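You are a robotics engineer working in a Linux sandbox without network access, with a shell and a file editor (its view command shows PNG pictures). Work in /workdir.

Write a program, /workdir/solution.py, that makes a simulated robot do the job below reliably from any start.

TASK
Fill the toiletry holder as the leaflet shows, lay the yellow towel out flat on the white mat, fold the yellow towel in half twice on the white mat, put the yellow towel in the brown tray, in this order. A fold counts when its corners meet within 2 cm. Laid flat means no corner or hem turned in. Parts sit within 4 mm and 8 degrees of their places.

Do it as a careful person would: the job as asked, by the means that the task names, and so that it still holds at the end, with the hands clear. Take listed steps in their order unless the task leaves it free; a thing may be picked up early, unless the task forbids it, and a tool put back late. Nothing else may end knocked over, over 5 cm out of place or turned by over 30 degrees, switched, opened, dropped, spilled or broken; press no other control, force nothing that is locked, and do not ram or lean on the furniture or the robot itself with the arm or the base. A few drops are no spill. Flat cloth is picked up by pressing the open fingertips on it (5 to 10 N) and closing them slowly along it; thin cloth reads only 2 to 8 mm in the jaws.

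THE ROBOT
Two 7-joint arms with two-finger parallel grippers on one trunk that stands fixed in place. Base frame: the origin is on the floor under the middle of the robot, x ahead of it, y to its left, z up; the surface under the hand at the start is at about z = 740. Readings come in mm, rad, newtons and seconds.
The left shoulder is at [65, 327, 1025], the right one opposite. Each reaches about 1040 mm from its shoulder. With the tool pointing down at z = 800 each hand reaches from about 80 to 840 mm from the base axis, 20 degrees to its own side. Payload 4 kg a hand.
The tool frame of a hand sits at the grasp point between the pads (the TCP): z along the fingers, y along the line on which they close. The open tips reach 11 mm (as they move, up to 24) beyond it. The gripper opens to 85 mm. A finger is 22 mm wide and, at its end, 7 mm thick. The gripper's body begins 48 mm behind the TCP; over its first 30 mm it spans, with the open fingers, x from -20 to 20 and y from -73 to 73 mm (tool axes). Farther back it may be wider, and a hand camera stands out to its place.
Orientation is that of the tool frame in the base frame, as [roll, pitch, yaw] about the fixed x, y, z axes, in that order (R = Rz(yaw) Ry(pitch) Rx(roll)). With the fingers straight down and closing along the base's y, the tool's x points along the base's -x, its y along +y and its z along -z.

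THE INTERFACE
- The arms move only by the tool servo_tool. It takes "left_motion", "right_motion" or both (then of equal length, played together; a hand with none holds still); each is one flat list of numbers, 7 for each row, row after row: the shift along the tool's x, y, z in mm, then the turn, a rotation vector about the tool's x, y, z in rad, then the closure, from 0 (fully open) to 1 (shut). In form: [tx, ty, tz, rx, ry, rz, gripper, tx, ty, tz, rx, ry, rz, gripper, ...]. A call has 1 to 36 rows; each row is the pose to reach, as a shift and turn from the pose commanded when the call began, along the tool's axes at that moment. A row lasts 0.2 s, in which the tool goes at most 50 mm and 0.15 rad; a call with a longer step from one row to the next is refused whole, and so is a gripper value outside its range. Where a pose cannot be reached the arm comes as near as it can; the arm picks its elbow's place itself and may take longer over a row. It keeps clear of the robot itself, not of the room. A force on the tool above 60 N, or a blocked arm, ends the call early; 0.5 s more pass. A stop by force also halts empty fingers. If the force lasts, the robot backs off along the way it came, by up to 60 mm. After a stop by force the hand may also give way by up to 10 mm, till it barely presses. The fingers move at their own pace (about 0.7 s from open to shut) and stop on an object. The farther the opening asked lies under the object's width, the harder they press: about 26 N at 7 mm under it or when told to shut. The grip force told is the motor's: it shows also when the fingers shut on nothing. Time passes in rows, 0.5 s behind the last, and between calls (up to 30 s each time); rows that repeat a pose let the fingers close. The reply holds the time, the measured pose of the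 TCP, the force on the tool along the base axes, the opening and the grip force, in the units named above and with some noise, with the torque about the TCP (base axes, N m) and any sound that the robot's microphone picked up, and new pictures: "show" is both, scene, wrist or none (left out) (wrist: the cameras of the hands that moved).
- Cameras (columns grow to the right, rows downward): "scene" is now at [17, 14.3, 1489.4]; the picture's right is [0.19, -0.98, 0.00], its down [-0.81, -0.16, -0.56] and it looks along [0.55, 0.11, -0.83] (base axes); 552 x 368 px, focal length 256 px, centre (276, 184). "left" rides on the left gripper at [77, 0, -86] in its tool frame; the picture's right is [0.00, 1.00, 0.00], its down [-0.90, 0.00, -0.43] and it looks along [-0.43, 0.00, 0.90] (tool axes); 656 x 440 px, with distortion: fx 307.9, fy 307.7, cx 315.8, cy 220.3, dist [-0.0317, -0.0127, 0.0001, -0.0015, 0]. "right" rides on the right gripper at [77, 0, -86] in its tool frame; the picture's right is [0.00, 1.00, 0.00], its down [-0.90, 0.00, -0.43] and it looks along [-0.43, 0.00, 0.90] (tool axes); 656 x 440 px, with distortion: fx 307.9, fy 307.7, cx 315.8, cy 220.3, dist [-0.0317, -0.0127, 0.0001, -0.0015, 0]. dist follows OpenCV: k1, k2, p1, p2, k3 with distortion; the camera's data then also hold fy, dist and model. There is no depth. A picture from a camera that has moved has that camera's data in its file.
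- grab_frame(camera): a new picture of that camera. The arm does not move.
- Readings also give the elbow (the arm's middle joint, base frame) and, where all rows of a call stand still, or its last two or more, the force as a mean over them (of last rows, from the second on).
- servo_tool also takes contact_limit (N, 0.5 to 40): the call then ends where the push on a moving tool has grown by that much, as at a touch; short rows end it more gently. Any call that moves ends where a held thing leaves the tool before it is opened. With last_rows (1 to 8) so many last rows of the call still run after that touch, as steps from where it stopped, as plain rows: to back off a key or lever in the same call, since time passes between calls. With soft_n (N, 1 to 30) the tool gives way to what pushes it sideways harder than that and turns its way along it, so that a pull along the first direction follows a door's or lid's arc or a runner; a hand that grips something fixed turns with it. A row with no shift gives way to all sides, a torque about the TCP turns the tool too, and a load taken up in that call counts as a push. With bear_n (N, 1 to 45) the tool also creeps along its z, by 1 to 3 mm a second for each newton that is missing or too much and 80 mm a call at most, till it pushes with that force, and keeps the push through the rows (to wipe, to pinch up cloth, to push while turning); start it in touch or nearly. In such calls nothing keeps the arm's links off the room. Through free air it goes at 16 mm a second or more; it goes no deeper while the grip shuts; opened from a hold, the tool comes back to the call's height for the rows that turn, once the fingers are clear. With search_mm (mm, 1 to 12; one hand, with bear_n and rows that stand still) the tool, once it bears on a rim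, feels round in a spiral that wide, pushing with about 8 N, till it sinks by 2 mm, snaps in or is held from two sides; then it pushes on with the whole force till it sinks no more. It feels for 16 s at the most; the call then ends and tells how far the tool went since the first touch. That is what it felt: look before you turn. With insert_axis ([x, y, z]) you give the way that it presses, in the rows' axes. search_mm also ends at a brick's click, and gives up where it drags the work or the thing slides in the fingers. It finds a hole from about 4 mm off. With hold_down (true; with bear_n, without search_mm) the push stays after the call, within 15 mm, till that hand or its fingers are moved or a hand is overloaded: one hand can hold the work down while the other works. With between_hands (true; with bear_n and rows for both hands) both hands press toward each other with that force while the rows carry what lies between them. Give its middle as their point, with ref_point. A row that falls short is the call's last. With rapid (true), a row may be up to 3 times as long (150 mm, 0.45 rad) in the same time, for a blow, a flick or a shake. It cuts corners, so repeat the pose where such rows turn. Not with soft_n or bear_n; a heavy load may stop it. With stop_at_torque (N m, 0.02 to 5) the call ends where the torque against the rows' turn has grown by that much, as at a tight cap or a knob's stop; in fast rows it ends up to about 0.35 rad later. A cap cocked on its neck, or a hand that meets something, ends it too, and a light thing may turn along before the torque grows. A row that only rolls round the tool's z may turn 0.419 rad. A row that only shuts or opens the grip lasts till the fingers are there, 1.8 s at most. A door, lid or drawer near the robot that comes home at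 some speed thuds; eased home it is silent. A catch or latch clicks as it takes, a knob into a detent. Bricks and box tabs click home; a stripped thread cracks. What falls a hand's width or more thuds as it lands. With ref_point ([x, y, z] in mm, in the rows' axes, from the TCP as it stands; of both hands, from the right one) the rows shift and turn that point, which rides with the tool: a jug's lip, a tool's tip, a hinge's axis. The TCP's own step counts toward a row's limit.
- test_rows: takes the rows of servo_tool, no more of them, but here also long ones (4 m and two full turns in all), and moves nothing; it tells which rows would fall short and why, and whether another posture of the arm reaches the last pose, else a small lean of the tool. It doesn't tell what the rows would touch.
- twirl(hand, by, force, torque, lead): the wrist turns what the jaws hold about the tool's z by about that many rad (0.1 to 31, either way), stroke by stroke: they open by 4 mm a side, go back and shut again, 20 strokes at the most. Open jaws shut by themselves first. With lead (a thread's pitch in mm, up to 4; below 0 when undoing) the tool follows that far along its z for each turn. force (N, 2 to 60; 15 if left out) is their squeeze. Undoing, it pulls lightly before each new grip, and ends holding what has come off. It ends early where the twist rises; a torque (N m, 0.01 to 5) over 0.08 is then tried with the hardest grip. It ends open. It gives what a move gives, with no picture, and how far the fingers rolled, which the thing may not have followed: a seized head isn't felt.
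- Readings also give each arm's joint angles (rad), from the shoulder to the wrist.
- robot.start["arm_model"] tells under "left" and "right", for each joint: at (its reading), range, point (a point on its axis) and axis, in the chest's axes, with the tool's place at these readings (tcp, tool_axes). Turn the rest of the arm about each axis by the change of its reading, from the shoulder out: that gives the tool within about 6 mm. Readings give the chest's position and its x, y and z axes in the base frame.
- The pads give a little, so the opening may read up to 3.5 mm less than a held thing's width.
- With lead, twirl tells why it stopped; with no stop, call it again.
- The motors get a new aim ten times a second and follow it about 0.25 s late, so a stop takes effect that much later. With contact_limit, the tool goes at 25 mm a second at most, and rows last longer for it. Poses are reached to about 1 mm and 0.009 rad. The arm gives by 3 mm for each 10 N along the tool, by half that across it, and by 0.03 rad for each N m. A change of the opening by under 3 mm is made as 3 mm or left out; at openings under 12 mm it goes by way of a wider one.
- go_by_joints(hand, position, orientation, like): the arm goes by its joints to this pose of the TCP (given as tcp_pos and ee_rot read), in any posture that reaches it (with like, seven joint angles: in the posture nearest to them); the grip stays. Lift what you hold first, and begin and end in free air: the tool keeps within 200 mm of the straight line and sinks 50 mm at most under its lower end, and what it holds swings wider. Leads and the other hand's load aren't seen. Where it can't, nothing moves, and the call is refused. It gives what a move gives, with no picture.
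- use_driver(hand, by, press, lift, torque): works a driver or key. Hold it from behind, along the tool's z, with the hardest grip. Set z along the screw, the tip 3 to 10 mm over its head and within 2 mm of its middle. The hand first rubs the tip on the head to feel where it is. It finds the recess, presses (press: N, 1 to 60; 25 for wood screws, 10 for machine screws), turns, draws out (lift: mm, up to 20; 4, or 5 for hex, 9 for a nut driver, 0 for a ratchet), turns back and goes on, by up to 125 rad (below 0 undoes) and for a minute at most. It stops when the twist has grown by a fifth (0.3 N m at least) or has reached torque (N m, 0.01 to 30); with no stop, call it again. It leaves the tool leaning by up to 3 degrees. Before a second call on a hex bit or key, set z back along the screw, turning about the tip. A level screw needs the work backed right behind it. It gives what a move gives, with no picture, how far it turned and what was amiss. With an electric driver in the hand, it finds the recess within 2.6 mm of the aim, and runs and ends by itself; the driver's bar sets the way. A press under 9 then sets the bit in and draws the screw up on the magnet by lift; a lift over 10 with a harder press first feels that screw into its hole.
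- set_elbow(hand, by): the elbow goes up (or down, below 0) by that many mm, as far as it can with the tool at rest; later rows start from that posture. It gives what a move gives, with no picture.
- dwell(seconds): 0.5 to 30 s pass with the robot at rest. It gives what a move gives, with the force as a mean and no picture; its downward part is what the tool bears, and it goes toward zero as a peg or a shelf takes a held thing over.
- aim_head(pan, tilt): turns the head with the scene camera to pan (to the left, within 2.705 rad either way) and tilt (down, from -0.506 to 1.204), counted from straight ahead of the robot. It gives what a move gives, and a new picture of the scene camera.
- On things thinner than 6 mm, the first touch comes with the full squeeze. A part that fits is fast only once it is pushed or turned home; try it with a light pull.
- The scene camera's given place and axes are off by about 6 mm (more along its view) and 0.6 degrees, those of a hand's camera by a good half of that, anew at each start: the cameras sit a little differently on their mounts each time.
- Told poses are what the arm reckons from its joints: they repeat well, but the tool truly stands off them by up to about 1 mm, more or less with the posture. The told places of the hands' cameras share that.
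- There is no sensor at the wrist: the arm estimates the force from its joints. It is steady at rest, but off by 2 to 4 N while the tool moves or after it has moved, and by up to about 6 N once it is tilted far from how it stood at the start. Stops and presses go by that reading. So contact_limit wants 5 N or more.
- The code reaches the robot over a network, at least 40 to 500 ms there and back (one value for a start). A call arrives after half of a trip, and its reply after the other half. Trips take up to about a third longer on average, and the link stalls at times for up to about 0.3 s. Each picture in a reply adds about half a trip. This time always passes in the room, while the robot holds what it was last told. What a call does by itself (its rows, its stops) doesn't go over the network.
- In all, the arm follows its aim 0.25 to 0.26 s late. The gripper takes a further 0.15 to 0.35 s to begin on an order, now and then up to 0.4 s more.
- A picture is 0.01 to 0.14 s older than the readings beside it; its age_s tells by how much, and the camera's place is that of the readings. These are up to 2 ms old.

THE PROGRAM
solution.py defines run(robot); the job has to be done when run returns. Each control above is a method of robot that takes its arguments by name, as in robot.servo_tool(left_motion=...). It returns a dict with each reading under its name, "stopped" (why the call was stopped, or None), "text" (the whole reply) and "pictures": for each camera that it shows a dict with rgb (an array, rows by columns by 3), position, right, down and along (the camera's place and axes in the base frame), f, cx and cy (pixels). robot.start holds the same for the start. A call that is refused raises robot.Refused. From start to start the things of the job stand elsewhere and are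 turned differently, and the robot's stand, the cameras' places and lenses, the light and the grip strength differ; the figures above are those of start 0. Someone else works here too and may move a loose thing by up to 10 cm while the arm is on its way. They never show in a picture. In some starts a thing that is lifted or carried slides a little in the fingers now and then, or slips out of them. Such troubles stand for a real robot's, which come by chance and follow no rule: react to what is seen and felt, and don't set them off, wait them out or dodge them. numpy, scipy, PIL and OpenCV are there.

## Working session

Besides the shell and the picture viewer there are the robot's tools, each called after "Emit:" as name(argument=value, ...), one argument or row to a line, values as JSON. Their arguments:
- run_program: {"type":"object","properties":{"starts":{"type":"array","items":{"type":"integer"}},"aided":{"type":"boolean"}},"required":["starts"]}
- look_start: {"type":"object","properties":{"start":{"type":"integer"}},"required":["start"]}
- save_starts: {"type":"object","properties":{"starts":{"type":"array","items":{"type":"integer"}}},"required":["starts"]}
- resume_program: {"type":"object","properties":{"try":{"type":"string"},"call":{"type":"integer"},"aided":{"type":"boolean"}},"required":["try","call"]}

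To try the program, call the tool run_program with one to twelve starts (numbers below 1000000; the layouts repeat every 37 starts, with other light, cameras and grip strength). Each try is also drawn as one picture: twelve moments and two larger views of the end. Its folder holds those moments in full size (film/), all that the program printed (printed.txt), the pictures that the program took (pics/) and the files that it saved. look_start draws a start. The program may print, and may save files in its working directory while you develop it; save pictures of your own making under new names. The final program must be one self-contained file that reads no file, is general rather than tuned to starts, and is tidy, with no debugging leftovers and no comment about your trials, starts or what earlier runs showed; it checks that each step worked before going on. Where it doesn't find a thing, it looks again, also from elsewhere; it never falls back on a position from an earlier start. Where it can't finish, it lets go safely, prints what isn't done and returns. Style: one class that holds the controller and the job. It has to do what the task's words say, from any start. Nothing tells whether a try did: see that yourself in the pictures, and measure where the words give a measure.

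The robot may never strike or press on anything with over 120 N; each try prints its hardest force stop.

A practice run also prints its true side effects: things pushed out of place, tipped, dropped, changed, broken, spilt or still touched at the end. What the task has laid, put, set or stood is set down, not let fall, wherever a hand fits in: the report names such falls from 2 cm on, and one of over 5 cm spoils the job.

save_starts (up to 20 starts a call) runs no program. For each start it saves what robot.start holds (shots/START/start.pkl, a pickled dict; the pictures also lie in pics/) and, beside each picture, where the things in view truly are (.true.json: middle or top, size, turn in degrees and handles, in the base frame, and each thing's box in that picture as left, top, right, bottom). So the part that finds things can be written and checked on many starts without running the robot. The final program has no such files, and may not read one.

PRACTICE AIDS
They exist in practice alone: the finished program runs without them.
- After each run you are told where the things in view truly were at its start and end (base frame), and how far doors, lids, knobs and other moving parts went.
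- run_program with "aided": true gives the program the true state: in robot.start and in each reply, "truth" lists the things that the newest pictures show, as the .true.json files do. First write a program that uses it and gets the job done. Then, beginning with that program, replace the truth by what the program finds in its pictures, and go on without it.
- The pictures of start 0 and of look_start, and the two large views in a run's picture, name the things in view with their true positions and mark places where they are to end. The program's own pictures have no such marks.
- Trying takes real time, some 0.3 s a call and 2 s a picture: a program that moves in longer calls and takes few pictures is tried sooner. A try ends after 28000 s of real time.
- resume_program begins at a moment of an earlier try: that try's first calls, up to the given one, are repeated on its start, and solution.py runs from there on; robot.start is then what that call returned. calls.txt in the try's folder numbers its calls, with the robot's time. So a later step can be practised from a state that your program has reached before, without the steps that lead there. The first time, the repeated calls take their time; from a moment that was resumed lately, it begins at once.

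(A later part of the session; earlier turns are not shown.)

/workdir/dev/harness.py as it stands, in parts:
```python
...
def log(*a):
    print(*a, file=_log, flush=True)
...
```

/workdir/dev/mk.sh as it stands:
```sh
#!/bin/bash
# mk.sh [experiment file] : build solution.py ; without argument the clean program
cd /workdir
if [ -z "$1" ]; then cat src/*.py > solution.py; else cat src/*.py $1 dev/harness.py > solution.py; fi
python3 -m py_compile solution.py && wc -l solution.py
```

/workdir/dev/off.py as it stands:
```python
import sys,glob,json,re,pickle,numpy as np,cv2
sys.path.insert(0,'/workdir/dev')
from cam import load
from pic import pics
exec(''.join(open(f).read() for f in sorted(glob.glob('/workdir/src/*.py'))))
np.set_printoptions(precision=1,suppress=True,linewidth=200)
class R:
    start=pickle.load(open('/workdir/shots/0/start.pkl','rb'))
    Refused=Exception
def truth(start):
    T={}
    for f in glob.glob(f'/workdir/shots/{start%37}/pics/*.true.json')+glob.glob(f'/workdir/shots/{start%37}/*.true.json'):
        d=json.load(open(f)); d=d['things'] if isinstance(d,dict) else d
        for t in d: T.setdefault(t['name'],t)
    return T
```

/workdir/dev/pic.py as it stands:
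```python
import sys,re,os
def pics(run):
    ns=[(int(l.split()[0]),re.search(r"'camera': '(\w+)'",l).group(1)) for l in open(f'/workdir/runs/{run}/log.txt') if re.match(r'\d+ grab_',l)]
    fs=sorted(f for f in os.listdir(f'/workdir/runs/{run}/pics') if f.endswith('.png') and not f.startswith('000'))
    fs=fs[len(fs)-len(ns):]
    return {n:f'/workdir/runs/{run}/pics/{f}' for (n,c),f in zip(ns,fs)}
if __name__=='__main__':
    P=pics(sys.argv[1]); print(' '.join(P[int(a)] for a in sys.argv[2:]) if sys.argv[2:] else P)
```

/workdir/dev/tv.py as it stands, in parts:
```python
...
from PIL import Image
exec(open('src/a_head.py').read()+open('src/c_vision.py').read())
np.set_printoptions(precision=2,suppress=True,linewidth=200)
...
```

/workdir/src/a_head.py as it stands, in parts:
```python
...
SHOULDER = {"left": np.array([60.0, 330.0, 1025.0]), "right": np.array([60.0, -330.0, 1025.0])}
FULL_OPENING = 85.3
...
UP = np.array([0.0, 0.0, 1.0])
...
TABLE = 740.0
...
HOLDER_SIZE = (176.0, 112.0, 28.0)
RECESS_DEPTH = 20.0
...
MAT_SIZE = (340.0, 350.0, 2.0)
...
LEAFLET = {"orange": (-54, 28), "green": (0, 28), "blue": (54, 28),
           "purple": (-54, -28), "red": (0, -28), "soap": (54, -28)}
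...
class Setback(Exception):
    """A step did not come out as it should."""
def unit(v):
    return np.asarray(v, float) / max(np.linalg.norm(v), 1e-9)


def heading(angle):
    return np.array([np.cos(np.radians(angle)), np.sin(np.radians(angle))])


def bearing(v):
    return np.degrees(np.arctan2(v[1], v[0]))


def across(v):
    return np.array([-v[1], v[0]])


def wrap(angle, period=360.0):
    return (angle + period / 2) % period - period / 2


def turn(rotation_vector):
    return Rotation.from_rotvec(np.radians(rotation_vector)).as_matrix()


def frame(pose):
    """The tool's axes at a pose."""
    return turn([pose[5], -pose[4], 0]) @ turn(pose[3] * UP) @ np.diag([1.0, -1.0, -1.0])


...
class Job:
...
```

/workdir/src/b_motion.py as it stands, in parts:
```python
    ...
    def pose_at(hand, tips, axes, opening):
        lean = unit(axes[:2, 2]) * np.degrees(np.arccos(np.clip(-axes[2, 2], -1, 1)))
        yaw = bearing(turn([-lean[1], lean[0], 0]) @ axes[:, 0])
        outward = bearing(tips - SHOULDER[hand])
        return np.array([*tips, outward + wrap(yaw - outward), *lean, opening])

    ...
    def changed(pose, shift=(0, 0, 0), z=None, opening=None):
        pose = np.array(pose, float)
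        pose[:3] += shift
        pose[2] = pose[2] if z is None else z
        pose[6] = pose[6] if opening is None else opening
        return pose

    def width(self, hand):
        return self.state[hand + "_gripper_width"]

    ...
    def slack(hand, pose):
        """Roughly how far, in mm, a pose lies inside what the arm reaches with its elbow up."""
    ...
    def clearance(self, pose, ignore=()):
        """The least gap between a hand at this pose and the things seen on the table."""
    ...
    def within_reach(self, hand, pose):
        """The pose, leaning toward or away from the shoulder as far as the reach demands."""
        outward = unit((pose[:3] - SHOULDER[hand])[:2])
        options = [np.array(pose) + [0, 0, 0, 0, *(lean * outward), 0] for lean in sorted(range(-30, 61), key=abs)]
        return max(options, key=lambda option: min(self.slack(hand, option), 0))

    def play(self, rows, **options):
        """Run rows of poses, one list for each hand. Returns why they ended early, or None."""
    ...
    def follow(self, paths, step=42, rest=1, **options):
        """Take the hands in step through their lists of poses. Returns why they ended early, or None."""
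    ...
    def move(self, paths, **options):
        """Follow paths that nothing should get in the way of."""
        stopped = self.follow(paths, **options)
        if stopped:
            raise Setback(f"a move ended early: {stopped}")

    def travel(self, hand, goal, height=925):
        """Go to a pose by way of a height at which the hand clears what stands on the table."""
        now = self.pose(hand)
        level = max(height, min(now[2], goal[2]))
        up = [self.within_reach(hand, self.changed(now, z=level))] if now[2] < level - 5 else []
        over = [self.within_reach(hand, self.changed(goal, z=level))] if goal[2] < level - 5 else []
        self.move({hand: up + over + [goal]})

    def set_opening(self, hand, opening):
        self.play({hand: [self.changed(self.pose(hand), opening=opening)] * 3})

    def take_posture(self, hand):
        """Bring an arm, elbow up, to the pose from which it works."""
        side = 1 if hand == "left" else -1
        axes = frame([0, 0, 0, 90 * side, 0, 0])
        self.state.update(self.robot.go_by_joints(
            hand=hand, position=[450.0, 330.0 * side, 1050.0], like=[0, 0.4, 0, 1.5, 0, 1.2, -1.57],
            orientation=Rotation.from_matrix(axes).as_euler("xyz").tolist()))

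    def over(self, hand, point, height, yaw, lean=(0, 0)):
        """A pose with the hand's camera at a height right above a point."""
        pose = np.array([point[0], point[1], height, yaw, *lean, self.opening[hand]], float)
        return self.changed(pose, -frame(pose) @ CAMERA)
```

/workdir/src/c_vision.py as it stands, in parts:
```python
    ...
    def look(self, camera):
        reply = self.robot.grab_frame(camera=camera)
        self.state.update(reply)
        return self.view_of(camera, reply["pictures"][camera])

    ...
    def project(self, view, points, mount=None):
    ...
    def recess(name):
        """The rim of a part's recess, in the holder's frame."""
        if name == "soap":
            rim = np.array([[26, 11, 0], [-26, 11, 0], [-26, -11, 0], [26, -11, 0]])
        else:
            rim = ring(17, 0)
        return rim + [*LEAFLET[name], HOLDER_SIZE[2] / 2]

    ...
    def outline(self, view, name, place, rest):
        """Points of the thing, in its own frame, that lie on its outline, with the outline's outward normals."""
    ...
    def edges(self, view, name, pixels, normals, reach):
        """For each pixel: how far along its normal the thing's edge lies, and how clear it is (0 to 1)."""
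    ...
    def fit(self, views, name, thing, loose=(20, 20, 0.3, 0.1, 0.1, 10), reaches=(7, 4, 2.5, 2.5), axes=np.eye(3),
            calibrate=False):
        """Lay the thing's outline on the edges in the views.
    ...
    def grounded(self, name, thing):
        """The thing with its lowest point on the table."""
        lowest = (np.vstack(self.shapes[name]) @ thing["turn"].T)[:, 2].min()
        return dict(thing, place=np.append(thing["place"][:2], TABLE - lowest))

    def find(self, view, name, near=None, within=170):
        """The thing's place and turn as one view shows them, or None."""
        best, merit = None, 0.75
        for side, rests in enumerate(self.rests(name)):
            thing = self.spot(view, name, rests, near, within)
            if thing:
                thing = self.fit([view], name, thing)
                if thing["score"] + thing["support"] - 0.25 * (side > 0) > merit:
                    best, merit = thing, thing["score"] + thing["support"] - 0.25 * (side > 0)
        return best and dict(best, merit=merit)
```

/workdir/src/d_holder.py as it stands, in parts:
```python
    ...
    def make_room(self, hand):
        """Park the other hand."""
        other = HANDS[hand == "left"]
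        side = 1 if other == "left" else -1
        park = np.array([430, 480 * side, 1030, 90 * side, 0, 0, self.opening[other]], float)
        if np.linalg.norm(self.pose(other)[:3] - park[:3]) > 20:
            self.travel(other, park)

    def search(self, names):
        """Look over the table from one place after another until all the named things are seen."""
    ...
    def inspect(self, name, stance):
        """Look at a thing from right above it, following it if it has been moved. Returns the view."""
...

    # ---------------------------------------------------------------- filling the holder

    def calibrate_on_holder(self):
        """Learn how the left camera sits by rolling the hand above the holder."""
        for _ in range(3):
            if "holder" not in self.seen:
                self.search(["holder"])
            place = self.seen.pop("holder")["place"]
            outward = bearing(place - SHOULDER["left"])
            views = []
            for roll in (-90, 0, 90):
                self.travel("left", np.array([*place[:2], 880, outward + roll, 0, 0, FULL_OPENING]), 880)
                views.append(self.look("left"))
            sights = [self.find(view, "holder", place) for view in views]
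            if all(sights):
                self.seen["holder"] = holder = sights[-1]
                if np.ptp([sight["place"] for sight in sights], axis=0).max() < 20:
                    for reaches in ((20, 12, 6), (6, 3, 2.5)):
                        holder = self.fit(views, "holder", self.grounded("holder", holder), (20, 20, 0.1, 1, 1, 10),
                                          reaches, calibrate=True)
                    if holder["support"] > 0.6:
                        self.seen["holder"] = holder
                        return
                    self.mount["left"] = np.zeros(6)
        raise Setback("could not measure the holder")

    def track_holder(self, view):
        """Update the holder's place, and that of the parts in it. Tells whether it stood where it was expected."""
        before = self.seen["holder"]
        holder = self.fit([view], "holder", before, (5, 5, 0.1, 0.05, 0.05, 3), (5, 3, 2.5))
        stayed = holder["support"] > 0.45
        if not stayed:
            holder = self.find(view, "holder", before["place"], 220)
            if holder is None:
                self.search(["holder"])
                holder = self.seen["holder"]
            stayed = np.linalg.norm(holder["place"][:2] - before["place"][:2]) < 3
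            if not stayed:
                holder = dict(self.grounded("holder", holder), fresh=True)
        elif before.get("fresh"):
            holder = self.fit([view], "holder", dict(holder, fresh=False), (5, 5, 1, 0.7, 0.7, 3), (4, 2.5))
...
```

```bash
cd /workdir && python3 - <<'E'
s=open('src/c_vision.py').read()
old=s[s.index("    def find(self"):]
new='''    def find(self, view, name, near=None, within=170):
        """The thing's place and turn as one view shows them, or None."""
        best, merit = None, 0.75
        for side, rests in enumerate(self.rests(name)):
            guess = self.spot(view, name, rests, near, within)
            if guess is None:
                continue
            thing = self.fit([view], name, guess)
            if name in LEAFLET and near is not None and thing["support"] < 0.55 < guess["score"]:
                propped = self.fit([view], name, guess, (20, 20, 20, 10, 10, 10), (12, 7, 4, 2.5))
                if propped["support"] > thing["support"] + 0.2:
                    thing = propped
            if thing["score"] + thing["support"] - 0.25 * (side > 0) > merit:
                best, merit = thing, thing["score"] + thing["support"] - 0.25 * (side > 0)
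        return best and dict(best, merit=merit)
'''
s=s.replace(old,new)
open('src/c_vision.py','w').write(s)

s=open('src/d_holder.py').read()
head=s[:s.index("    # ---------------------------------------------------------------- filling the holder")]
head+='''    def calibrate(self, hand, name):
        """Learn how a hand's camera sits, and just where a thing is, by rolling the hand above it."""
        for _ in range(3):
            if name not in self.seen:
                self.search([name])
            self.make_room(hand)
            place = self.seen.pop(name)["place"]
            views = []
            for roll in (-90, 0, 90):
                yaw = bearing(place - SHOULDER[hand]) + roll
                self.travel(hand, self.within_reach(hand, np.array([*place[:2], 880, yaw, 0, 0, FULL_OPENING])), 880)
                views.append(self.look(hand))
            sights = [sight for sight in (self.find(view, name, place) for view in views) if sight]
            if len(sights) > 1:
                self.seen[name] = thing = sights[-1]
                if np.ptp([sight["place"] for sight in sights], axis=0).max() < 25:
                    for reaches in ((20, 12, 6), (6, 3, 2.5)):
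                        thing = self.fit(views, name, self.grounded(name, thing), (20, 20, 0.1, 1, 1, 10), reaches,
                                         calibrate=True)
                    if thing["support"] > 0.6:
                        self.seen[name] = thing
                        return
                    self.mount[hand] = np.zeros(6)
        raise Setback(f"could not measure the {name}")

'''
body='''    # ---------------------------------------------------------------- filling the holder

    def track_holder(self, view):
        """Update the holder's place, and that of the parts in it. Tells whether it stands where it was expected."""
        holder = self.fit([view], "holder", self.seen["holder"], (3, 3, 0.1, 0.05, 0.05, 2), (5, 3, 2.5))
        if holder["support"] > 0.55:
            self.seen["holder"] = holder
            self.seen.update({name: self.seat(name) for name in self.filled})
        return holder["support"] > 0.55

    def view_holder(self):
        """Look at the holder from high above, following it if it has been moved. Returns the view."""
        for _ in range(4):
            place = self.seen["holder"]["place"]
            self.travel("left", self.within_reach("left", self.over("left", place, 1060, 90)))
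            view = self.look("left")
            if self.track_holder(view):
                return view
            for name in self.filled:
                self.seen.pop(name, None)
            holder = self.find(view, "holder", place, 220)
            if holder is None:
                self.search(["holder"])
                holder = self.seen["holder"]
            else:
                holder = self.fit([view], "holder", holder, (5, 5, 1, 1, 1, 3), (4, 2.5))
            self.seen["holder"] = self.grounded("holder", holder)
            self.seen.update({name: self.seat(name) for name in self.filled})
        raise Setback("the holder does not stay in place")

    def seat(self, name, height=-RECESS_DEPTH, roll=0):
        """A part's place and turn when its foot is this high above the rim of its recess."""
        holder = self.seen["holder"]
        middle = HOLDER_SIZE[2] / 2 + height + self.shapes[name][-1][:, 2].max()
        return {"place": holder["place"] + holder["turn"] @ [*LEAFLET[name], middle], "roll": roll,
                "turn": holder["turn"] @ turn(roll * UP)}

    def is_seated(self, view, name):
        seat = self.seat(name)
        part = self.fit([view], name, seat, (4, 4, 1, 2, 2, 4))
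        return part["support"] > 0.35 and np.linalg.norm(part["place"] - seat["place"]) < 5

    @staticmethod
    def stands(thing):
        return thing["turn"][2, 2] > 0.7

    def merit(self, pose, name):
        """How well the left hand can stand at a pose and rise from it; 0 is as good as need be."""
        reach = min(self.slack("left", self.changed(pose, lift * UP)) for lift in (0, 110))
        return min(reach, 0) * 20 + min(reach - 15, 0) * 0.1 + min(self.clearance(pose, [name]) - 6, 0)

    def grips(self, name, thing):
        """Poses that take a part, the handiest first: by its top if it stands, from its top's side if it lies."""
        place, axis = thing["place"], thing["turn"][:, 2]
        opening = 42
        if not self.stands(thing):
            body = self.shapes[name][0] @ thing["turn"].T
            opening = np.ptp(body @ unit(np.cross(axis, UP))) + 18
            floor = max(place[2] - np.ptp(body[:, 2]) / 2, TABLE) if name == "soap" else max(place[2] - 16, TABLE)
            options = [(np.append(place[:2] + 4 * top, floor + 4 + abs(lean) / 5), bearing(top) + side,
                        -lean * top + aside * across(top))
                       for top in ([axis[:2], -axis[:2]] if name == "soap" else [unit(axis[:2])])
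                       for aside in ((0,) if name == "soap" else (0, -15, 15, -30, 30))
                       for lean in (35, 45, 25, 55, 15, 0, -20, -35, -50) for side in (0, 180)]
        elif name == "soap":
            ends = [heading(bearing(thing["turn"][:, 0]) + end) for end in (0, 180)]
            options = [(place + [*(-10 * end), 8], bearing(end), lean * end)
                       for lean in (12, 20, 4, 28, -12, 36, -20, -28, -36) for end in ends]
        else:
            outward = unit((place - SHOULDER["left"])[:2])
            options = [(place + 25 * UP, yaw, (0, 0)) for yaw in (90, 120, -90)] + [
                (place + 28 * UP, bearing(outward), lean * outward) for lean in (20, 26, 32, 38, 44)]
        return [self.pose_at("left", tips, frame([0, 0, 0, yaw, *lean]), opening) for tips, yaw, lean in options]

    def carried(self, held, goal):
        """The hand's pose that brings a held part to a goal."""
        change = goal["turn"] @ held["turn"].T
        grip = held["grip"]
        return self.pose_at("left", goal["place"] + change @ (grip[:3] - held["place"]), change @ frame(grip), grip[6])

    def resting_places(self, name, thing):
        """Ways to leave a part on a free spot of the mat: upright, or else lying with its top toward the arm."""
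        others = [other["place"][:2] for key, other in self.seen.items() if key not in (name, "mat")]
        spots = [self.seen["mat"]["place"][:2] + [x, y] for x in (0, -60, 50) for y in (0, -80)]
        spot = max(spots, key=lambda spot: min(min(np.linalg.norm(spot - other) for other in others), 260))
        turns = [(turn(roll * UP), 0) for roll in range(0, 360, 20)]
        if name == "soap" and not self.stands(thing):
            turns += [(upright @ turn((180, 0, 0)), 0) for upright, _ in turns]
        if not self.stands(thing):
            home = bearing(SHOULDER["left"][:2] - spot) - bearing(thing["turn"][:, 2])
            turns += [(turn((home + off) * UP) @ thing["turn"], 25 + abs(off) / 10) for off in range(-90, 91, 30)]
        return [{"turn": rest, "cost": cost,
                 "place": self.grounded(name, {"place": spot, "turn": rest})["place"] + MAT_SIZE[2] * UP}
                for rest, cost in turns]

    def destinations(self, name, thing):
        if not self.stands(thing):
            return self.resting_places(name, thing)
        return [self.seat(name, roll=roll) for roll in range(0, 360, 180 if name == "soap" else 20)]

    def best_goal(self, name, held, goals):
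        """The goal to which the hand brings a held part best, and its merit."""
        def merit(goal):
            pose = self.changed(self.carried(held, goal), opening=held["width"] + 8)
            lean = np.linalg.norm(pose[4:6])
            backward = -pose[4:6] @ unit((pose[:3] - SHOULDER["left"])[:2])
            return (self.merit(pose, name) - goal.get("cost", 0) - abs(pose[3] - held["grip"][3]) / 200
                    - max(backward - 25, 0) - 3 * max(lean - 65, 0))

        return max(((goal, merit(goal)) for goal in goals), key=lambda option: option[1])

    def best_grip(self, name, thing):
        best, goals = (None, -np.inf), self.destinations(name, thing)
        for rank, grip in enumerate(self.grips(name, thing)):
            merit = self.merit(grip, name) * 3 - 0.15 * rank
            if merit > best[1]:
                merit += self.best_goal(name, dict(thing, grip=grip, width=grip[6] - 20), goals)[1]
                best = max(best, (grip, merit), key=lambda option: option[1])
        if best[1] < -150:
            raise Setback(f"the hand cannot get at the {name}")
        return best[0]

    def take(self, name):
        """Pick a part up and note how it sits in the hand."""
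        above = self.inspect(name, lambda thing: self.best_grip(name, thing) if self.stands(thing)
                             else np.array([0, 0, 0, 90, 0, 0, FULL_OPENING]))
        thing = self.seen[name]
        grip = self.best_grip(name, thing)
        self.travel("left", self.changed(grip, 42 * UP), 860 if self.stands(thing) else 925)
        close = self.look("left")
        check = self.fit([close], name, thing, (5, 5, 0.3, 0.1, 0.1, 5))
        if check["support"] < 0.3 or np.linalg.norm(check["place"] - thing["place"]) > 6:
            raise Setback(f"the {name} has moved")
        thing = self.fit([above, close], name, thing, (5, 5, 1, 0.1, 0.1, 5), (3, 2.5))
        grip = min(self.grips(name, thing), key=lambda pose: np.linalg.norm(pose - grip))
        self.move({"left": [self.changed(grip, 22 * UP)]}, step=5, rest=0, contact_limit=8)
        self.follow({"left": [grip]}, step=4, contact_limit=8)
        if self.pose("left")[2] > grip[2] + 6:
            raise Setback(f"something is in the way of the {name}")
        self.set_opening("left", 13)
        if not grip[6] - 26 < self.width("left") < grip[6] - 14:
            raise Setback(f"missed the {name}")
        grip = self.pose("left")
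        sideways = frame(grip)[:, 1]
        face = max((thing["turn"][:, 0], thing["turn"][:, 1]), key=lambda axis: abs(axis @ sideways))
        skew = wrap(bearing(sideways) - bearing(face), 180) if name == "soap" else 0
        self.held = {"name": name, "grip": grip, "width": self.width("left"), "turn": turn(skew * UP) @ thing["turn"],
                     "place": thing["place"] + sideways * ((grip[:3] - thing["place"]) @ sideways)}
        view = self.look("left")
        points, normals = self.outline(view, name, self.held["place"], self.held["turn"])
        pixels = self.project(view, self.held["place"] + points @ self.held["turn"].T)
        offset, weight = self.edges(view, name, pixels, normals, 6)
        ends = (weight > 0.5) & (abs(normals[:, 1]) > 0.7) & (points[:, 2] > 20)
        self.held["marks"] = ((pixels + offset[:, None] * normals)[ends], normals[ends])

    def holds_part(self):
        return self.held is not None and self.width("left") > self.held["width"] - 5

    def check_hold(self, view):
        """Make sure that the part still sits in the fingers as it did when they closed."""
        held, now = self.held, self.pose("left")
        if not self.holds_part():
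            raise Setback(f"the {held['name']} has slipped out")
        change = frame(now) @ frame(held["grip"]).T
        self.seen[held["name"]] = {"place": now[:3] + change @ (held["place"] - held["grip"][:3]),
                                   "turn": change @ held["turn"]}
        if len(held["marks"][0]) > 4:
            offset, weight = self.edges(view, held["name"], *held["marks"], 16)
            if (weight > 0.5).sum() > 2 and np.median(abs(offset[weight > 0.5])) > 3:
                raise Setback(f"the {held['name']} has slid in the fingers")

    def insert(self):
        """Carry the held part to the holder and set it into its recess."""
        def pose(height):
            return self.carried(self.held, self.seat(name, height, roll))

        def is_in():
            return self.pose("left")[2] < pose(-RECESS_DEPTH / 2)[2]

        def in_line():
            view = self.look("left")
            self.check_hold(view)
            return self.track_holder(view)

        name = self.held["name"]
        for _ in range(4):
            roll = self.best_goal(name, self.held, self.destinations(name, self.held))[0]["roll"]
            self.travel("left", pose(85))
            if in_line():
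                self.move({"left": [pose(22)]}, step=25)
                if in_line():
                    break
            del self.seen[name]
            self.view_holder()
        else:
            raise Setback("the holder does not stay in place")
        self.follow({"left": [pose(5)]}, step=4, rest=2, contact_limit=8)
        self.follow({"left": [pose(-RECESS_DEPTH - 12)]}, step=2.5, rest=0, contact_limit=7)
        down = (frame(self.pose("left")).T @ -self.seen["holder"]["turn"][:, 2]).tolist()
        for feel in ({}, {"search_mm": 6}):
            if self.holds_part() and not is_in():
                self.play({"left": [self.pose("left")] * 12}, bear_n=10, insert_axis=down, **feel)
        if not is_in():
            raise Setback(f"the {name} does not go in")
        if self.pose("left")[2] > pose(3 - RECESS_DEPTH)[2]:
            self.follow({"left": [self.changed(self.pose("left"), -14 * UP)]}, step=2.5, rest=0, contact_limit=8)
        self.release_part()

    def release_part(self):
        self.set_opening("left", min(self.held["width"] + (8 if self.held["name"] == "soap" else 12), FULL_OPENING))
        self.held = None
        self.move({"left": [self.changed(self.pose("left"), z=885)]}, step=25)

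    def set_down(self):
        """Set the held part down on the mat, upright if the grip allows."""
        name, now = self.held["name"], self.pose("left")
        self.move({"left": [self.within_reach("left", self.changed(now, z=max(now[2], 935)))]}, step=25)
        goal = self.best_goal(name, self.held, self.resting_places(name, self.held))[0]
        pose = self.carried(self.held, goal)
        self.travel("left", self.changed(pose, 30 * UP), 935)
        self.follow({"left": [self.changed(pose, -8 * UP)]}, step=2.5, rest=0, contact_limit=6)
        self.release_part()
        self.seen[name] = goal

    def free_left_hand(self):
        """After a setback: set down what is still held, and rise."""
        if self.holds_part():
            try:
                return self.set_down()
            except Setback:
                if self.holds_part():
                    raise
        self.held = None
        self.set_opening("left", min(max(self.width("left") + 8, 42), FULL_OPENING))
        now = self.pose("left")
        self.move({"left": [self.within_reach("left", self.changed(now, z=max(now[2], 925)))]}, step=25)

    def place_part(self, name):
        for _ in range(10):
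            try:
                self.take(name)
                if not self.stands(self.held):
                    self.set_down()
                    continue
                self.insert()
                self.seen[name] = self.seat(name)
                view = self.look("left")
                if not self.track_holder(view):
                    view = self.view_holder()
            except Setback as setback:
                print(f"Trying again: {setback}.")
                self.free_left_hand()
                view = self.view_holder()
            if self.is_seated(view, name):
                self.filled.append(name)
                self.seen[name] = self.seat(name)
                return
        raise Setback(f"the {name} could not be put into the holder")

    def fill_holder(self):
        self.search(["holder", "mat", *LEAFLET])
        self.calibrate("left", "holder")
        for _ in range(3):
            for name in LEAFLET:
                if name not in self.filled:
                    self.place_part(name)
            view = self.view_holder()
            self.filled = [name for name in LEAFLET if self.is_seated(view, name)]
            if len(self.filled) == len(LEAFLET):
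                return
        raise Setback("not all parts are in the holder")
'''
open('src/d_holder.py','w').write(head+body)
E
cat > dev/t2.py <<'E'
exec(open('/workdir/dev/off.py').read())
import time
T=truth(27)
for name in ('purple','soap'):
  for x,y in ((959,369),(700,520),(420,420),(400,600),(820,200)):
    out=[];t0=time.time()
    for side in ([(0,90,0)] if name!='soap' else [(0,90,0),(90,0,0)]):
      for yaw in range(0,360 if name!='soap' else 180,45):
        j=Job(R); j.seen={'holder':dict(place=np.array([548,262,754.]),turn=turn(-68*UP)),'mat':dict(place=np.array([630,50,741.]),turn=np.eye(3))}
        th=j.grounded(name,dict(place=np.array([x,y,0.]),turn=turn(yaw*UP)@turn(side)))
        try:
            g=j.best_grip(name,th); h=dict(th,grip=g,width=g[6]-20); goal,m=j.best_goal(name,h,j.destinations(name,th)); p=j.carried(h,goal)
            out.append('%d:%d/%d>%s%d(%.0f,%.0f)'%(yaw,g[3],np.linalg.norm(g[4:6]),'U' if abs(goal['turn'][2,2])>.7 else 'L',np.linalg.norm(p[4:6]),j.merit(g,name),m))
        except Setback: out.append('%d:X'%yaw)
    print(name,x,y,' '.join(out),'%.1f'%(time.time()-t0))
E
python3 dev/t2.py
```

```text
purple 959 369 0:0/52>L52(0,-34) 45:45/52>L52(0,-34) 90:X 135:-45/57>U35(0,-0) 180:0/45>U44(0,-0) 225:-135/47>U45(0,-0) 270:X 315:-45/52>L52(-0,-34) 0.6
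purple 700 520 0:0/0>L0(-0,-29) 45:45/0>L0(-0,-29) 90:89/38>U55(0,-0) 135:135/34>U55(0,-0) 180:0/34>U54(0,-0) 225:-135/34>U55(0,-0) 270:-90/34>U54(0,-0) 315:-45/29>U65(-0,-1) 0.5
purple 420 420 0:0/34>U54(0,-0) 45:45/34>U55(0,-0) 90:89/34>U54(0,-0) 135:134/34>U55(0,-0) 180:179/29>U65(-1,-2) 225:-135/38>U55(0,-0) 270:-90/34>U54(0,-0) 315:-45/35>U54(0,-0) 0.3
purple 400 600 0:0/34>U54(0,-0) 45:45/34>U55(0,-0) 90:89/34>U54(0,-0) 135:134/34>U55(0,-0) 180:0/34>U54(0,-0) 225:45/24>U65(0,-1) 270:-90/34>U54(0,-0) 315:-45/35>U54(0,-0) 0.2
purple 820 200 0:0/24>L24(0,-31) 45:44/24>L25(0,-31) 90:90/38>U55(0,-0) 135:135/34>U55(0,-0) 180:0/34>U54(0,-0) 225:-135/34>U55(0,-0) 270:-90/46>U56(-0,-0) 315:-45/25>L25(0,-32) 0.6
soap 959 369 0:0/50>U40(0,-0) 45:X 90:X 135:X 0:X 45:X 90:0/50>U40(0,-0) 135:X 0.7
soap 700 520 0:0/50>U40(0,-0) 45:-135/34>U55(0,-0) 90:-90/34>U55(0,-0) 135:135/34>U55(0,-0) 0:-89/34>U54(0,0) 45:134/34>U55(0,-1) 90:0/50>U40(0,-0) 135:-135/34>U55(0,-0) 0.5
soap 420 420 0:0/34>U54(0,-0) 45:45/34>U55(0,-0) 90:89/34>U54(0,-0) 135:134/34>U55(0,-0) 0:-89/34>U54(0,0) 45:-45/34>U55(0,-0) 90:0/34>U55(0,-0) 135:45/34>U55(0,-0) 0.2
soap 400 600 0:0/34>U54(0,-0) 45:45/34>U55(0,-0) 90:89/34>U54(0,-0) 135:134/34>U55(0,-0) 0:-90/34>U54(0,-0) 45:-45/34>U55(0,-0) 90:0/34>U55(0,-0) 135:45/34>U55(0,-0) 0.2
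soap 820 200 0:0/50>U40(0,-0) 45:-135/34>U55(0,-0) 90:X 135:135/34>U55(0,-0) 0:X 45:135/34>U55(0,-1) 90:0/50>U40(0,-0) 135:-135/34>U55(0,-0) 0.6
```

```bash
cd /workdir && python3 - <<'E'
s=open('src/d_holder.py').read()
old=s[s.index("        opening = 42\n        if not self.stands(thing):"):s.index('        elif name == "soap":\n            ends')]
new='''        opening = 42
        if not self.stands(thing):
            body = self.shapes[name][0] @ thing["turn"].T
            opening = np.ptp(body @ unit(np.cross(axis, UP))) + 24
            floor = max(place[2] - min(np.ptp(body[:, 2]) / 2, 25), TABLE)
            options = [(np.append(place[:2] + 4 * heading(top), floor + 4 + abs(lean) / 5 + abs(aside) / 3),
                        top + skew + side, -lean * heading(top + skew) + aside * heading(top + skew + 90))
                       for skew in (0, -22, 22) for aside in (0, -12, 12)
                       for lean in (40, 30, 50, 15, 0, -20, -35, -50) for side in (0, 180)
                       for top in bearing(axis) + np.array([0, 180] if name == "soap" else [0])]
'''
s=s.replace(old,new)
old=s[s.index("        if not grip[6] - 26 < self.width"):s.index('        view = self.look("left")\n        points, normals = self.outline')]
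new='''        grip = self.pose("left")
        sideways = frame(grip)[:, 1]
        if not self.stands(thing):
            skew = wrap(bearing(sideways) - bearing(thing["turn"][:, 2]) - 90, 180)
        else:
            skew = wrap(bearing(sideways) - bearing(thing["turn"][:, 1]), 180) if name == "soap" else 0
        rest = turn(skew * UP) @ thing["turn"]
        pinched = self.shapes[name][-1 if self.stands(thing) else 0] @ rest.T
        if abs(self.width("left") - np.ptp(pinched[:, :2] @ unit(sideways[:2]))) > 6:
            raise Setback(f"missed the {name}")
        self.held = {"name": name, "grip": grip, "width": self.width("left"), "turn": rest,
                     "place": thing["place"] + sideways * ((grip[:3] - thing["place"]) @ sideways)}
'''
s=s.replace(old,new)
s=s.replace("merit = self.merit(grip, name) * 3 - 0.15 * rank","merit = self.merit(grip, name) * 3 - 0.15 * min(rank, 50 + rank / 4)")
s=s.replace("width=grip[6] - 20), goals)","width=grip[6] - 21), goals)")
open('src/d_holder.py','w').write(s)
E
python3 dev/t2.py
cat > dev/x_top.py <<'E'
TRACE=['find','take','insert','best_grip','is_seated','track_holder','set_down','check_hold']
def topple(j,name,direction):
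    j.take(name); h=j.held
    axis=np.append(across(heading(direction)),0) if name!='soap' else h['turn'][:,0]
    goal=j.grounded(name,dict(place=np.array([h['place'][0],h['place'][1],0.]),turn=turn(32*axis)@h['turn']))
    p=j.carried(h,goal); j.move({'left':[j.changed(j.pose('left'),15*UP),j.changed(p,15*UP),j.changed(p,2*UP)]},step=10)
    j.release_part()
def main(j):
    for hand in ("right", "left"): j.take_posture(hand)
    j.search(["holder", "mat", *LEAFLET]); j.calibrate("left", "holder")
    rng=np.random.default_rng(int(j.state['left_tcp_pos'][0]*10))
    for name in ('orange','soap'):
        try: topple(j,name,bearing(j.seen[name]['place']-SHOULDER['left'])+180+rng.uniform(-80,80))
        except Setback as e: log('topple failed',e); j.free_left_hand()
    j.fill_holder()
E
dev/mk.sh dev/x_top.py
```

```text
purple 959 369 0:0/51>L51(0,-34) 45:45/51>L51(0,-34) 90:X 135:-45/51>U40(-1,-0) 180:0/39>U49(0,-0) 225:45/51>U40(0,-0) 270:X 315:-23/51>L51(0,-32) 0.7
purple 700 520 0:0/0>L0(-0,-29) 45:45/0>L0(-0,-29) 90:89/32>U60(0,-0) 135:135/39>U49(0,-0) 180:0/39>U49(0,-0) 225:-135/39>U49(0,-0) 270:-90/39>U49(0,-0) 315:-67/41>U58(0,-0) 1.0
purple 420 420 0:0/39>U49(0,0) 45:45/39>U50(0,-0) 90:89/39>U49(0,-0) 135:134/39>U50(0,-0) 180:-22/41>U58(0,-0) 225:-135/32>U60(0,-0) 270:-90/39>U49(0,-0) 315:134/40>U49(0,-0) 0.6
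purple 400 600 0:0/39>U49(0,-0) 45:45/29>U60(0,-0) 90:89/39>U49(0,-0) 135:134/39>U50(0,-0) 180:0/39>U49(0,-0) 225:45/32>U60(0,-0) 270:-90/39>U49(0,-0) 315:-45/40>U49(0,-0) 0.4
purple 820 200 0:0/23>L23(0,-32) 45:44/23>L23(0,-32) 90:112/40>U53(0,-0) 135:135/39>U49(0,-0) 180:0/39>U49(0,-0) 225:-135/39>U49(0,-0) 270:-112/41>U58(-1,-0) 315:-45/23>L23(0,-32) 0.9
soap 959 369 0:0/39>U50(0,-0) 45:45/51>U40(0,-0) 90:X 135:-45/51>U40(-1,-0) 0:X 45:-45/51>U40(-1,-0) 90:0/39>U50(0,-0) 135:45/51>U40(0,-0) 1.0
soap 700 520 0:0/39>U50(0,-0) 45:-135/40>U50(0,-0) 90:-90/39>U50(0,-0) 135:135/39>U49(0,-0) 0:-89/39>U49(0,0) 45:135/39>U50(0,-1) 90:0/39>U50(0,-0) 135:-135/40>U50(0,-0) 0.6
soap 420 420 0:0/39>U49(0,0) 45:45/39>U50(0,-0) 90:-90/39>U50(0,-0) 135:134/39>U50(0,-0) 0:-89/39>U49(0,0) 45:134/39>U50(0,-0) 90:0/39>U50(0,-0) 135:45/39>U49(0,-0) 0.6
soap 400 600 0:0/39>U49(0,-0) 45:45/29>U60(0,-0) 90:-90/39>U50(0,-0) 135:-45/39>U50(0,-0) 0:-90/39>U49(0,-0) 45:-45/39>U49(0,-0) 90:0/39>U50(0,-0) 135:45/29>U59(0,-0) 0.6
soap 820 200 0:0/39>U50(0,-0) 45:-135/40>U50(0,-0) 90:112/40>U53(0,-0) 135:135/39>U49(0,-0) 0:112/39>U53(0,-0) 45:135/39>U50(0,-1) 90:0/39>U50(0,-0) 135:-135/40>U50(0,-0) 0.8
918 solution.py
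```

Emit:
run_program(
  starts=[2,10,29,27,40,45],
  aided=true,
)

```text
start 2: the program ran to its end; ended at 114 s after 52 calls; force stops 0; side effects: none; picture: runs/030_start2/film.png
truly, at the start (base frame, mm): toiletry holder middle [404.0, 402.0, 754.0], turned -101.0 degrees; orange hair wash bottle middle [669.0, 343.0, 783.0], turned 16.0 degrees; green hair balm bottle middle [597.0, 391.0, 783.0], turned 157.0 degrees; blue shower gel bottle middle [451.0, 589.0, 783.0], turned 10.0 degrees; purple hand cream bottle middle [576.0, 561.0, 783.0], turned -25.0 degrees; red bath foam bottle middle [680.0, 470.0, 783.0], turned -89.0 degrees; pink soap bar middle [505.0, 535.0, 762.0], turned 165.0 degrees; yellow towel middle [424.0, -325.0, 752.0], its own corners [[338.0, -226.0, 743.0], [426.0, -498.0, 745.0], [502.0, -411.0, 743.0], [425.0, -158.0, 761.0]], 46% lying open; white mat top [530.0, 100.0, 742.0], turned -90.0 degrees; brown tray top [691.0, -243.0, 745.0], turned -59.0 degrees; toiletry leaflet middle [881.0, 290.0, 873.0], turned -104.0 degrees
truly, at the end (base frame, mm): toiletry holder middle [404.0, 402.0, 754.0], turned -101.0 degrees; orange hair wash bottle middle [660.0, 373.0, 756.0], turned 15.0 degrees; green hair balm bottle middle [597.0, 391.0, 783.0], turned 157.0 degrees; blue shower gel bottle middle [451.0, 589.0, 783.0], turned 10.0 degrees; purple hand cream bottle middle [576.0, 561.0, 783.0], turned -25.0 degrees; red bath foam bottle middle [680.0, 470.0, 783.0], turned -89.0 degrees; pink soap bar middle [502.0, 524.0, 762.0], turned 165.0 degrees; yellow towel middle [424.0, -325.0, 752.0], its own corners [[338.0, -226.0, 743.0], [426.0, -498.0, 745.0], [502.0, -411.0, 743.0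], [425.0, -158.0, 761.0]], 46% lying open; white mat top [530.0, 100.0, 742.0], turned -90.0 degrees; brown tray top [691.0, -243.0, 745.0], turned -59.0 degrees; brown tray middle [691.0, -243.0, 752.0], turned -59.0 degrees
tback("not found: " + ", ".join(name for name in names if name not in self.seen))
<run_path>.Setback: not found: orange

start 10: the program ran to its end; ended at 345 s after 214 calls; force stops 0; side effects: none; picture: runs/030_start10/film.png
truly, at the start (base frame, mm): toiletry holder middle [517.0, 342.0, 756.0], turned -84.0 degrees; orange hair wash bottle middle [669.0, 465.0, 783.0], turned 67.0 degrees; green hair balm bottle middle [456.0, 495.0, 783.0], turned 157.0 degrees; blue shower gel bottle middle [400.0, 411.0, 783.0], turned 111.0 degrees; purple hand cream bottle middle [680.0, 375.0, 783.0], turned -26.0 degrees; red bath foam bottle middle [575.0, 493.0, 783.0], turned -80.0 degrees; pink soap bar middle [592.0, 570.0, 762.0], turned 114.0 degrees; yellow towel middle [427.0, -203.0, 752.0], its own corners [[346.0, -100.0, 743.0], [421.0, -376.0, 745.0], [501.0, -293.0, 743.0], [436.0, -36.0, 761.0]], 46% lying open; white mat top [530.0, 150.0, 742.0], turned -90.0 degrees; brown tray top [661.0, -197.0, 745.0], turned -79.0 degrees; brown tray middle [661.0, -197.0, 752.0], turned -79.0 degrees
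truly, at the end (base frame, mm): toiletry holder middle [517.0, 342.0, 756.0], turned -84.0 degrees; orange hair wash bottle middle [668.0, 441.0, 756.0], turned -3.0 degrees; green hair balm bottle middle [456.0, 495.0, 783.0], turned 157.0 degrees; blue shower gel bottle middle [400.0, 411.0, 783.0], turned 111.0 degrees; purple hand cream bottle middle [680.0, 375.0, 783.0], turned -26.0 degrees; red bath foam bottle middle [575.0, 493.0, 783.0], turned -80.0 degrees; pink soap bar middle [530.0, 72.0, 764.0], turned 100.0 degrees; yellow towel middle [427.0, -203.0, 752.0], its own corners [[346.0, -100.0, 743.0], [421.0, -376.0, 745.0], [501.0, -293.0, 743.0], [436.0, -36.0, 761.0]], 46% lying open; white mat top [530.0, 150.0, 742.0], turned -90.0 degrees; brown tray top [661.0, -197.0, 745.0], turned -79.0 degrees; toiletry leaflet middle [904.0, 279.0, 873.0], turned -92.0 degrees
Trying again: the orange has moved.
Trying again: the orange has moved.
Trying again: the orange has moved.
Trying again: the orange has moved.
Trying again: the orange has moved.
Trying again: the orange has moved.
Trying again: the orange has moved.
Trying again: the orange has moved.
Trying again: the orange has moved.
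Trying again: the orange has moved.
Setback(f"the {name} could not be put into the holder")
<run_path>.Setback: the orange could not be put into the holder

start 29: the program ran to its end; ended at 525 s after 271 calls; force stops 0; side effects: none; picture: runs/030_start29/film.png
truly, at the start (base frame, mm): toiletry holder middle [527.0, 329.0, 754.0], turned -99.0 degrees; orange hair wash bottle middle [676.0, 490.0, 783.0], turned 156.0 degrees; green hair balm bottle middle [679.0, 303.0, 783.0], turned -16.0 degrees; blue shower gel bottle middle [805.0, 347.0, 783.0], turned 97.0 degrees; purple hand cream bottle middle [680.0, 404.0, 783.0], turned -157.0 degrees; red bath foam bottle middle [719.0, 221.0, 783.0], turned 24.0 degrees; pink soap bar middle [833.0, 223.0, 762.0], turned 126.0 degrees; yellow towel middle [539.0, -413.0, 752.0], its own corners [[457.0, -311.0, 743.0], [535.0, -586.0, 745.0], [614.0, -502.0, 743.0], [546.0, -246.0, 761.0]], 46% lying open; white mat top [630.0, 0.0, 742.0], turned -90.0 degrees; brown tray top [769.0, -344.0, 745.0], turned -92.0 degrees; brown tray middle [769.0, -344.0, 752.0], turned -92.0 degrees
truly, at the end (base frame, mm): toiletry holder middle [526.0, 328.0, 754.0], turned -99.0 degrees; orange hair wash bottle middle [561.0, 377.0, 791.0], turned 101.0 degrees; green hair balm bottle middle [553.0, 324.0, 791.0], turned -14.0 degrees; blue shower gel bottle middle [545.0, 271.0, 791.0], turned 98.0 degrees; purple hand cream bottle middle [505.0, 385.0, 791.0], turned -157.0 degrees; red bath foam bottle middle [498.0, 334.0, 791.0], turned 25.0 degrees; pink soap bar middle [489.0, 278.0, 770.0], turned 81.0 degrees; yellow towel middle [539.0, -413.0, 752.0], its own corners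 [[457.0, -311.0, 743.0], [535.0, -586.0, 745.0], [614.0, -502.0, 743.0], [546.0, -246.0, 761.0]], 46% lying open; white mat top [630.0, 0.0, 742.0], turned -90.0 degrees; brown tray top [769.0, -344.0, 745.0], turned -92.0 degrees
Trying again: missed the purple.
Trying again: missed the purple.
Trying again: missed the purple.
Trying again: missed the purple.
Trying again: missed the purple.
Trying again: missed the purple.
Trying again: missed the purple.
Trying again: missed the purple.
Trying again: missed the purple.
Trying again: missed the purple.
Setback(f"the {name} could not be put into the holder")
<run_path>.Setback: the purple could not be put into the holder

start 27: the program ran to its end; ended at 323 s after 157 calls; force stops 0; side effects: none; picture: runs/030_start27/film.png
truly, at the start (base frame, mm): toiletry holder middle [548.0, 262.0, 755.0], turned -68.0 degrees; orange hair wash bottle middle [706.0, 337.0, 783.0], turned 126.0 degrees; green hair balm bottle middle [728.0, 277.0, 783.0], turned -109.0 degrees; blue shower gel bottle middle [505.0, 415.0, 783.0], turned 109.0 degrees; purple hand cream bottle middle [899.0, 357.0, 783.0], turned 114.0 degrees; red bath foam bottle middle [678.0, 412.0, 783.0], turned 3.0 degrees; pink soap bar middle [721.0, 523.0, 762.0], turned -42.0 degrees; yellow towel middle [529.0, -331.0, 752.0], its own corners [[453.0, -225.0, 743.0], [515.0, -504.0, 745.0], [599.0, -424.0, 743.0], [546.0, -165.0, 761.0]], 45% lying open; white mat top [630.0, 50.0, 742.0], turned -90.0 degrees; brown tray top [763.0, -282.0, 745.0], turned -77.0 degrees; brown tray middle [763.0, -282.0, 752.0], turned -77.0 degrees
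truly, at the end (base frame, mm): toiletry holder middle [548.0, 262.0, 755.0], turned -68.0 degrees; orange hair wash bottle middle [701.0, 305.0, 756.0], turned 142.0 degrees; green hair balm bottle middle [728.0, 277.0, 783.0], turned -109.0 degrees; blue shower gel bottle middle [505.0, 415.0, 783.0], turned 109.0 degrees; red bath foam bottle middle [678.0, 412.0, 783.0], turned 3.0 degrees; pink soap bar middle [628.0, -31.0, 764.0], turned -39.0 degrees; yellow towel middle [529.0, -331.0, 752.0], its own corners [[453.0, -225.0, 743.0], [515.0, -504.0, 745.0], [599.0, -424.0, 743.0], [546.0, -165.0, 761.0]], 45% lying open; white mat top [630.0, 50.0, 742.0], turned -90.0 degrees; brown tray top [763.0, -282.0, 745.0], turned -77.0 degrees; toiletry leaflet middle [972.0, 94.0, 873.0], turned -88.0 degrees
Trying again: the orange has moved.
Trying again: missed the orange.
Trying again: missed the orange.
Trying again: missed the orange.
Trying again: missed the orange.
Trying again: missed the orange.
Trying again: missed the orange.
Trying again: missed the orange.
Trying again: missed the orange.
Trying again: missed the orange.
Setback(f"the {name} could not be put into the holder")
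<run_path>.Setback: the orange could not be put into the holder

start 40: the program ran to its end; ended at 126 s after 55 calls; force stops 0; side effects: none; picture: runs/030_start40/film.png
truly, at the start (base frame, mm): toiletry holder middle [474.0, 494.0, 754.0], turned -98.0 degrees; orange hair wash bottle middle [597.0, 435.0, 783.0], turned -172.0 degrees; green hair balm bottle middle [742.0, 511.0, 783.0], turned -84.0 degrees; blue shower gel bottle middle [530.0, 363.0, 783.0], turned 20.0 degrees; purple hand cream bottle middle [642.0, 490.0, 783.0], turned -91.0 degrees; red bath foam bottle middle [439.0, 359.0, 783.0], turned -142.0 degrees; pink soap bar middle [731.0, 381.0, 762.0], turned 117.0 degrees; yellow towel middle [494.0, -249.0, 752.0], its own corners [[413.0, -146.0, 743.0], [487.0, -422.0, 745.0], [568.0, -339.0, 743.0], [504.0, -82.0, 761.0]], 46% lying open; white mat top [580.0, 150.0, 742.0], turned -90.0 degrees; brown tray top [697.0, -180.0, 745.0], turned -93.0 degrees; brown tray middle [697.0, -180.0, 752.0], turned -93.0 degrees
truly, at the end (base frame, mm): toiletry holder middle [474.0, 494.0, 754.0], turned -98.0 degrees; orange hair wash bottle middle [590.0, 414.0, 756.0], turned 157.0 degrees; green hair balm bottle middle [742.0, 511.0, 783.0], turned -84.0 degrees; blue shower gel bottle middle [530.0, 363.0, 783.0], turned 20.0 degrees; purple hand cream bottle middle [642.0, 490.0, 783.0], turned -91.0 degrees; red bath foam bottle middle [439.0, 359.0, 783.0], turned -142.0 degrees; pink soap bar middle [583.0, 66.0, 764.0], turned 120.0 degrees; yellow towel middle [494.0, -249.0, 752.0], its own corners [[413.0, -146.0, 743.0], [487.0, -422.0, 745.0], [568.0, -339.0, 743.0], [504.0, -82.0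, 761.0]], 46% lying open; white mat top [580.0, 150.0, 742.0], turned -90.0 degrees; brown tray top [697.0, -180.0, 745.0], turned -93.0 degrees
tback("not found: " + ", ".join(name for name in names if name not in self.seen))
<run_path>.Setback: not found: orange

start 45: the program ran to its end; ended at 350 s after 171 calls; force stops 0; side effects: none; picture: runs/030_start45/film.png
truly, at the start (base frame, mm): toiletry holder middle [527.0, 390.0, 754.0], turned -89.0 degrees; orange hair wash bottle middle [679.0, 474.0, 783.0], turned 176.0 degrees; green hair balm bottle middle [790.0, 437.0, 783.0], turned -39.0 degrees; blue shower gel bottle middle [728.0, 362.0, 783.0], turned -169.0 degrees; purple hand cream bottle middle [483.0, 523.0, 783.0], turned -46.0 degrees; red bath foam bottle middle [658.0, 397.0, 783.0], turned -168.0 degrees; pink soap bar middle [667.0, 322.0, 762.0], turned -55.0 degrees; yellow towel middle [524.0, -274.0, 752.0], its own corners [[444.0, -170.0, 743.0], [515.0, -447.0, 745.0], [597.0, -365.0, 743.0], [536.0, -107.0, 761.0]], 45% lying open; white mat top [630.0, 100.0, 742.0], turned -90.0 degrees; brown tray top [757.0, -203.0, 745.0], turned -91.0 degrees; brown tray middle [757.0, -203.0, 752.0], turned -91.0 degrees
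truly, at the end (base frame, mm): toiletry holder middle [527.0, 390.0, 754.0], turned -89.0 degrees; orange hair wash bottle middle [553.0, 444.0, 791.0], turned -132.0 degrees; green hair balm bottle middle [554.0, 391.0, 791.0], turned -48.0 degrees; blue shower gel bottle middle [555.0, 336.0, 791.0], turned -177.0 degrees; purple hand cream bottle middle [497.0, 443.0, 791.0], turned -56.0 degrees; red bath foam bottle middle [499.0, 390.0, 791.0], turned -177.0 degrees; pink soap bar middle [500.0, 335.0, 770.0], turned -89.0 degrees; yellow towel middle [524.0, -274.0, 752.0], its own corners [[444.0, -170.0, 743.0], [515.0, -447.0, 745.0], [597.0, -365.0, 743.0], [536.0, -107.0, 761.0]], 45% lying open; white mat top [630.0, 100.0, 742.0], turned -90.0 degrees; brown tray top [757.0, -203.0, 745.0], turned -91.0 degrees
Trying again: the orange has moved.
```

```bash
cd /workdir && f(){ cut -c1-200; }; for s in 2 10 27 40; do echo --$s; grep -E "find .*orange|best_grip \[orange|! take|TRUE orange" runs/030_start$s/log.txt | f | sed -n 6,15p; done; echo; grep -E "is_seated.*purple" runs/030_start29/log.txt | head -5; grep -h "topple failed\|! " runs/030_start*/log.txt | sort | uniq -c
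```

```text
--2
      TRUE orange hair wash bottle [668.0, 343.0, 785.0] 16.0 32
      TRUE orange hair wash bottle [660.0, 373.0, 756.0] 15.0 90
  . find [<left 35>, orange] -> None
  . find [<left 37>, orange] -> None
  . find [<left 39>, orange] -> {[647.7 396.4 783. ] yaw 0.0 tilt 0.0 score 0.51 support 0.47}
  . find [<left 41>, orange] -> None
  . find [<left 43>, orange] -> {[665.6 410.3 783. ] yaw 0.0 tilt 0.0 score 0.43 support 0.43}
  . find [<left 45>, orange] -> None
  . find [<left 47>, orange] -> None
  . find [<right 50>, orange] -> {[ 607.8 -262.5  783. ] yaw -0.0 tilt 0.0 score 0.35 support 0.55}
--10
      TRUE orange hair wash bottle [670.0, 466.0, 785.0] 63.0 32
      TRUE orange hair wash bottle [668.0, 441.0, 756.0] -3.0 90
  . find [<left 38>, orange] -> {[669.3 442.3 756. ] yaw -31.1 tilt 90.0 score 0.54 support 0.53}
  . find [<left 40>, orange] -> {[668.7 443.5 756. ] yaw 91.5 tilt 90.0 score 0.71 support 0.68}
  . find [<left 48>, orange, [668.7 443.5 756. ]] -> None
  . find [<left 50>, orange] -> {[668.6 442.6 756. ] yaw 29.6 tilt 90.0 score 0.57 support 0.66}
  . find [<left 52>, orange] -> {[668.6 443.8 756. ] yaw 85.9 tilt 90.0 score 0.72 support 0.68}
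  . find [<left 54>, orange, [668.6 443.8 756. ]] -> None
  . find [<left 56>, orange] -> {[668.3 442.8 756. ] yaw 28.0 tilt 90.0 score 0.57 support 0.61}
  . find [<left 58>, orange] -> {[668.9 443.9 756. ] yaw 99.7 tilt 90.0 score 0.67 support 0.65}
--27
      TRUE orange hair wash bottle [706.0, 336.0, 785.0] 125.0 32
      TRUE orange hair wash bottle [702.0, 335.0, 783.0] 123.0 35
      TRUE orange hair wash bottle [701.0, 305.0, 756.0] 142.0 90
  . find [<left 40>, orange] -> {[702.9 303.9 756. ] yaw 49.8 tilt 90.0 score 0.63 support 0.59}
  . find [<left 42>, orange] -> {[704.1 303.2 756. ] yaw 47.8 tilt 90.0 score 0.61 support 0.44}
  . find [<left 44>, orange] -> {[706.6 330.1 783. ] yaw 0.1 tilt 0.0 score 0.61 support 0.57}
  . best_grip [orange, {[706.6 330.1 783. ] yaw 0.1 tilt 0.0 score 0.61 support 0.57}] -> [706.6 330.1 808.   90.    0.    0.   42. ]
  . find [<left 52>, orange, [706.6 330.1 783. ]] -> {[719.1 323.9 783. ] yaw 0.0 tilt 0.0 score 0.78 support 0.39}
  . best_grip [orange, {[719.1 323.9 783. ] yaw 0.0 tilt 0.0 score 0.78 support 0.39}] -> [719.1 323.9 811.   -0.5  20.   -0.2  42. ]
  ! take [orange] the orange has moved
--40
      TRUE orange hair wash bottle [597.0, 435.0, 784.0] -176.0 32
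      TRUE orange hair wash bottle [590.0, 414.0, 756.0] 157.0 90
  . find [<left 38>, orange] -> None
  . find [<left 40>, orange] -> None
  . find [<left 42>, orange] -> {[583.6 383.9 783. ] yaw -0.0 tilt 0.0 score 0.45 support 0.32}
  . find [<left 44>, orange] -> None
  . find [<left 46>, orange] -> None
  . find [<left 48>, orange] -> None
  . find [<left 50>, orange] -> None
  . find [<right 53>, orange] -> {[ 657.2 -161.6  756. ] yaw -8.6 tilt 90.0 score 0.50 support 0.65}

  . is_seated [<left 125>, purple] -> True
  . is_seated [<left 161>, purple] -> False
  . is_seated [<left 172>, purple] -> False
  . is_seated [<left 183>, purple] -> False
  . is_seated [<left 194>, purple] -> False
      9   ! take [orange] missed the orange
     12   ! take [orange] the orange has moved
     10   ! take [purple] missed the purple
      5 topple failed a move ended early: out of reach
```

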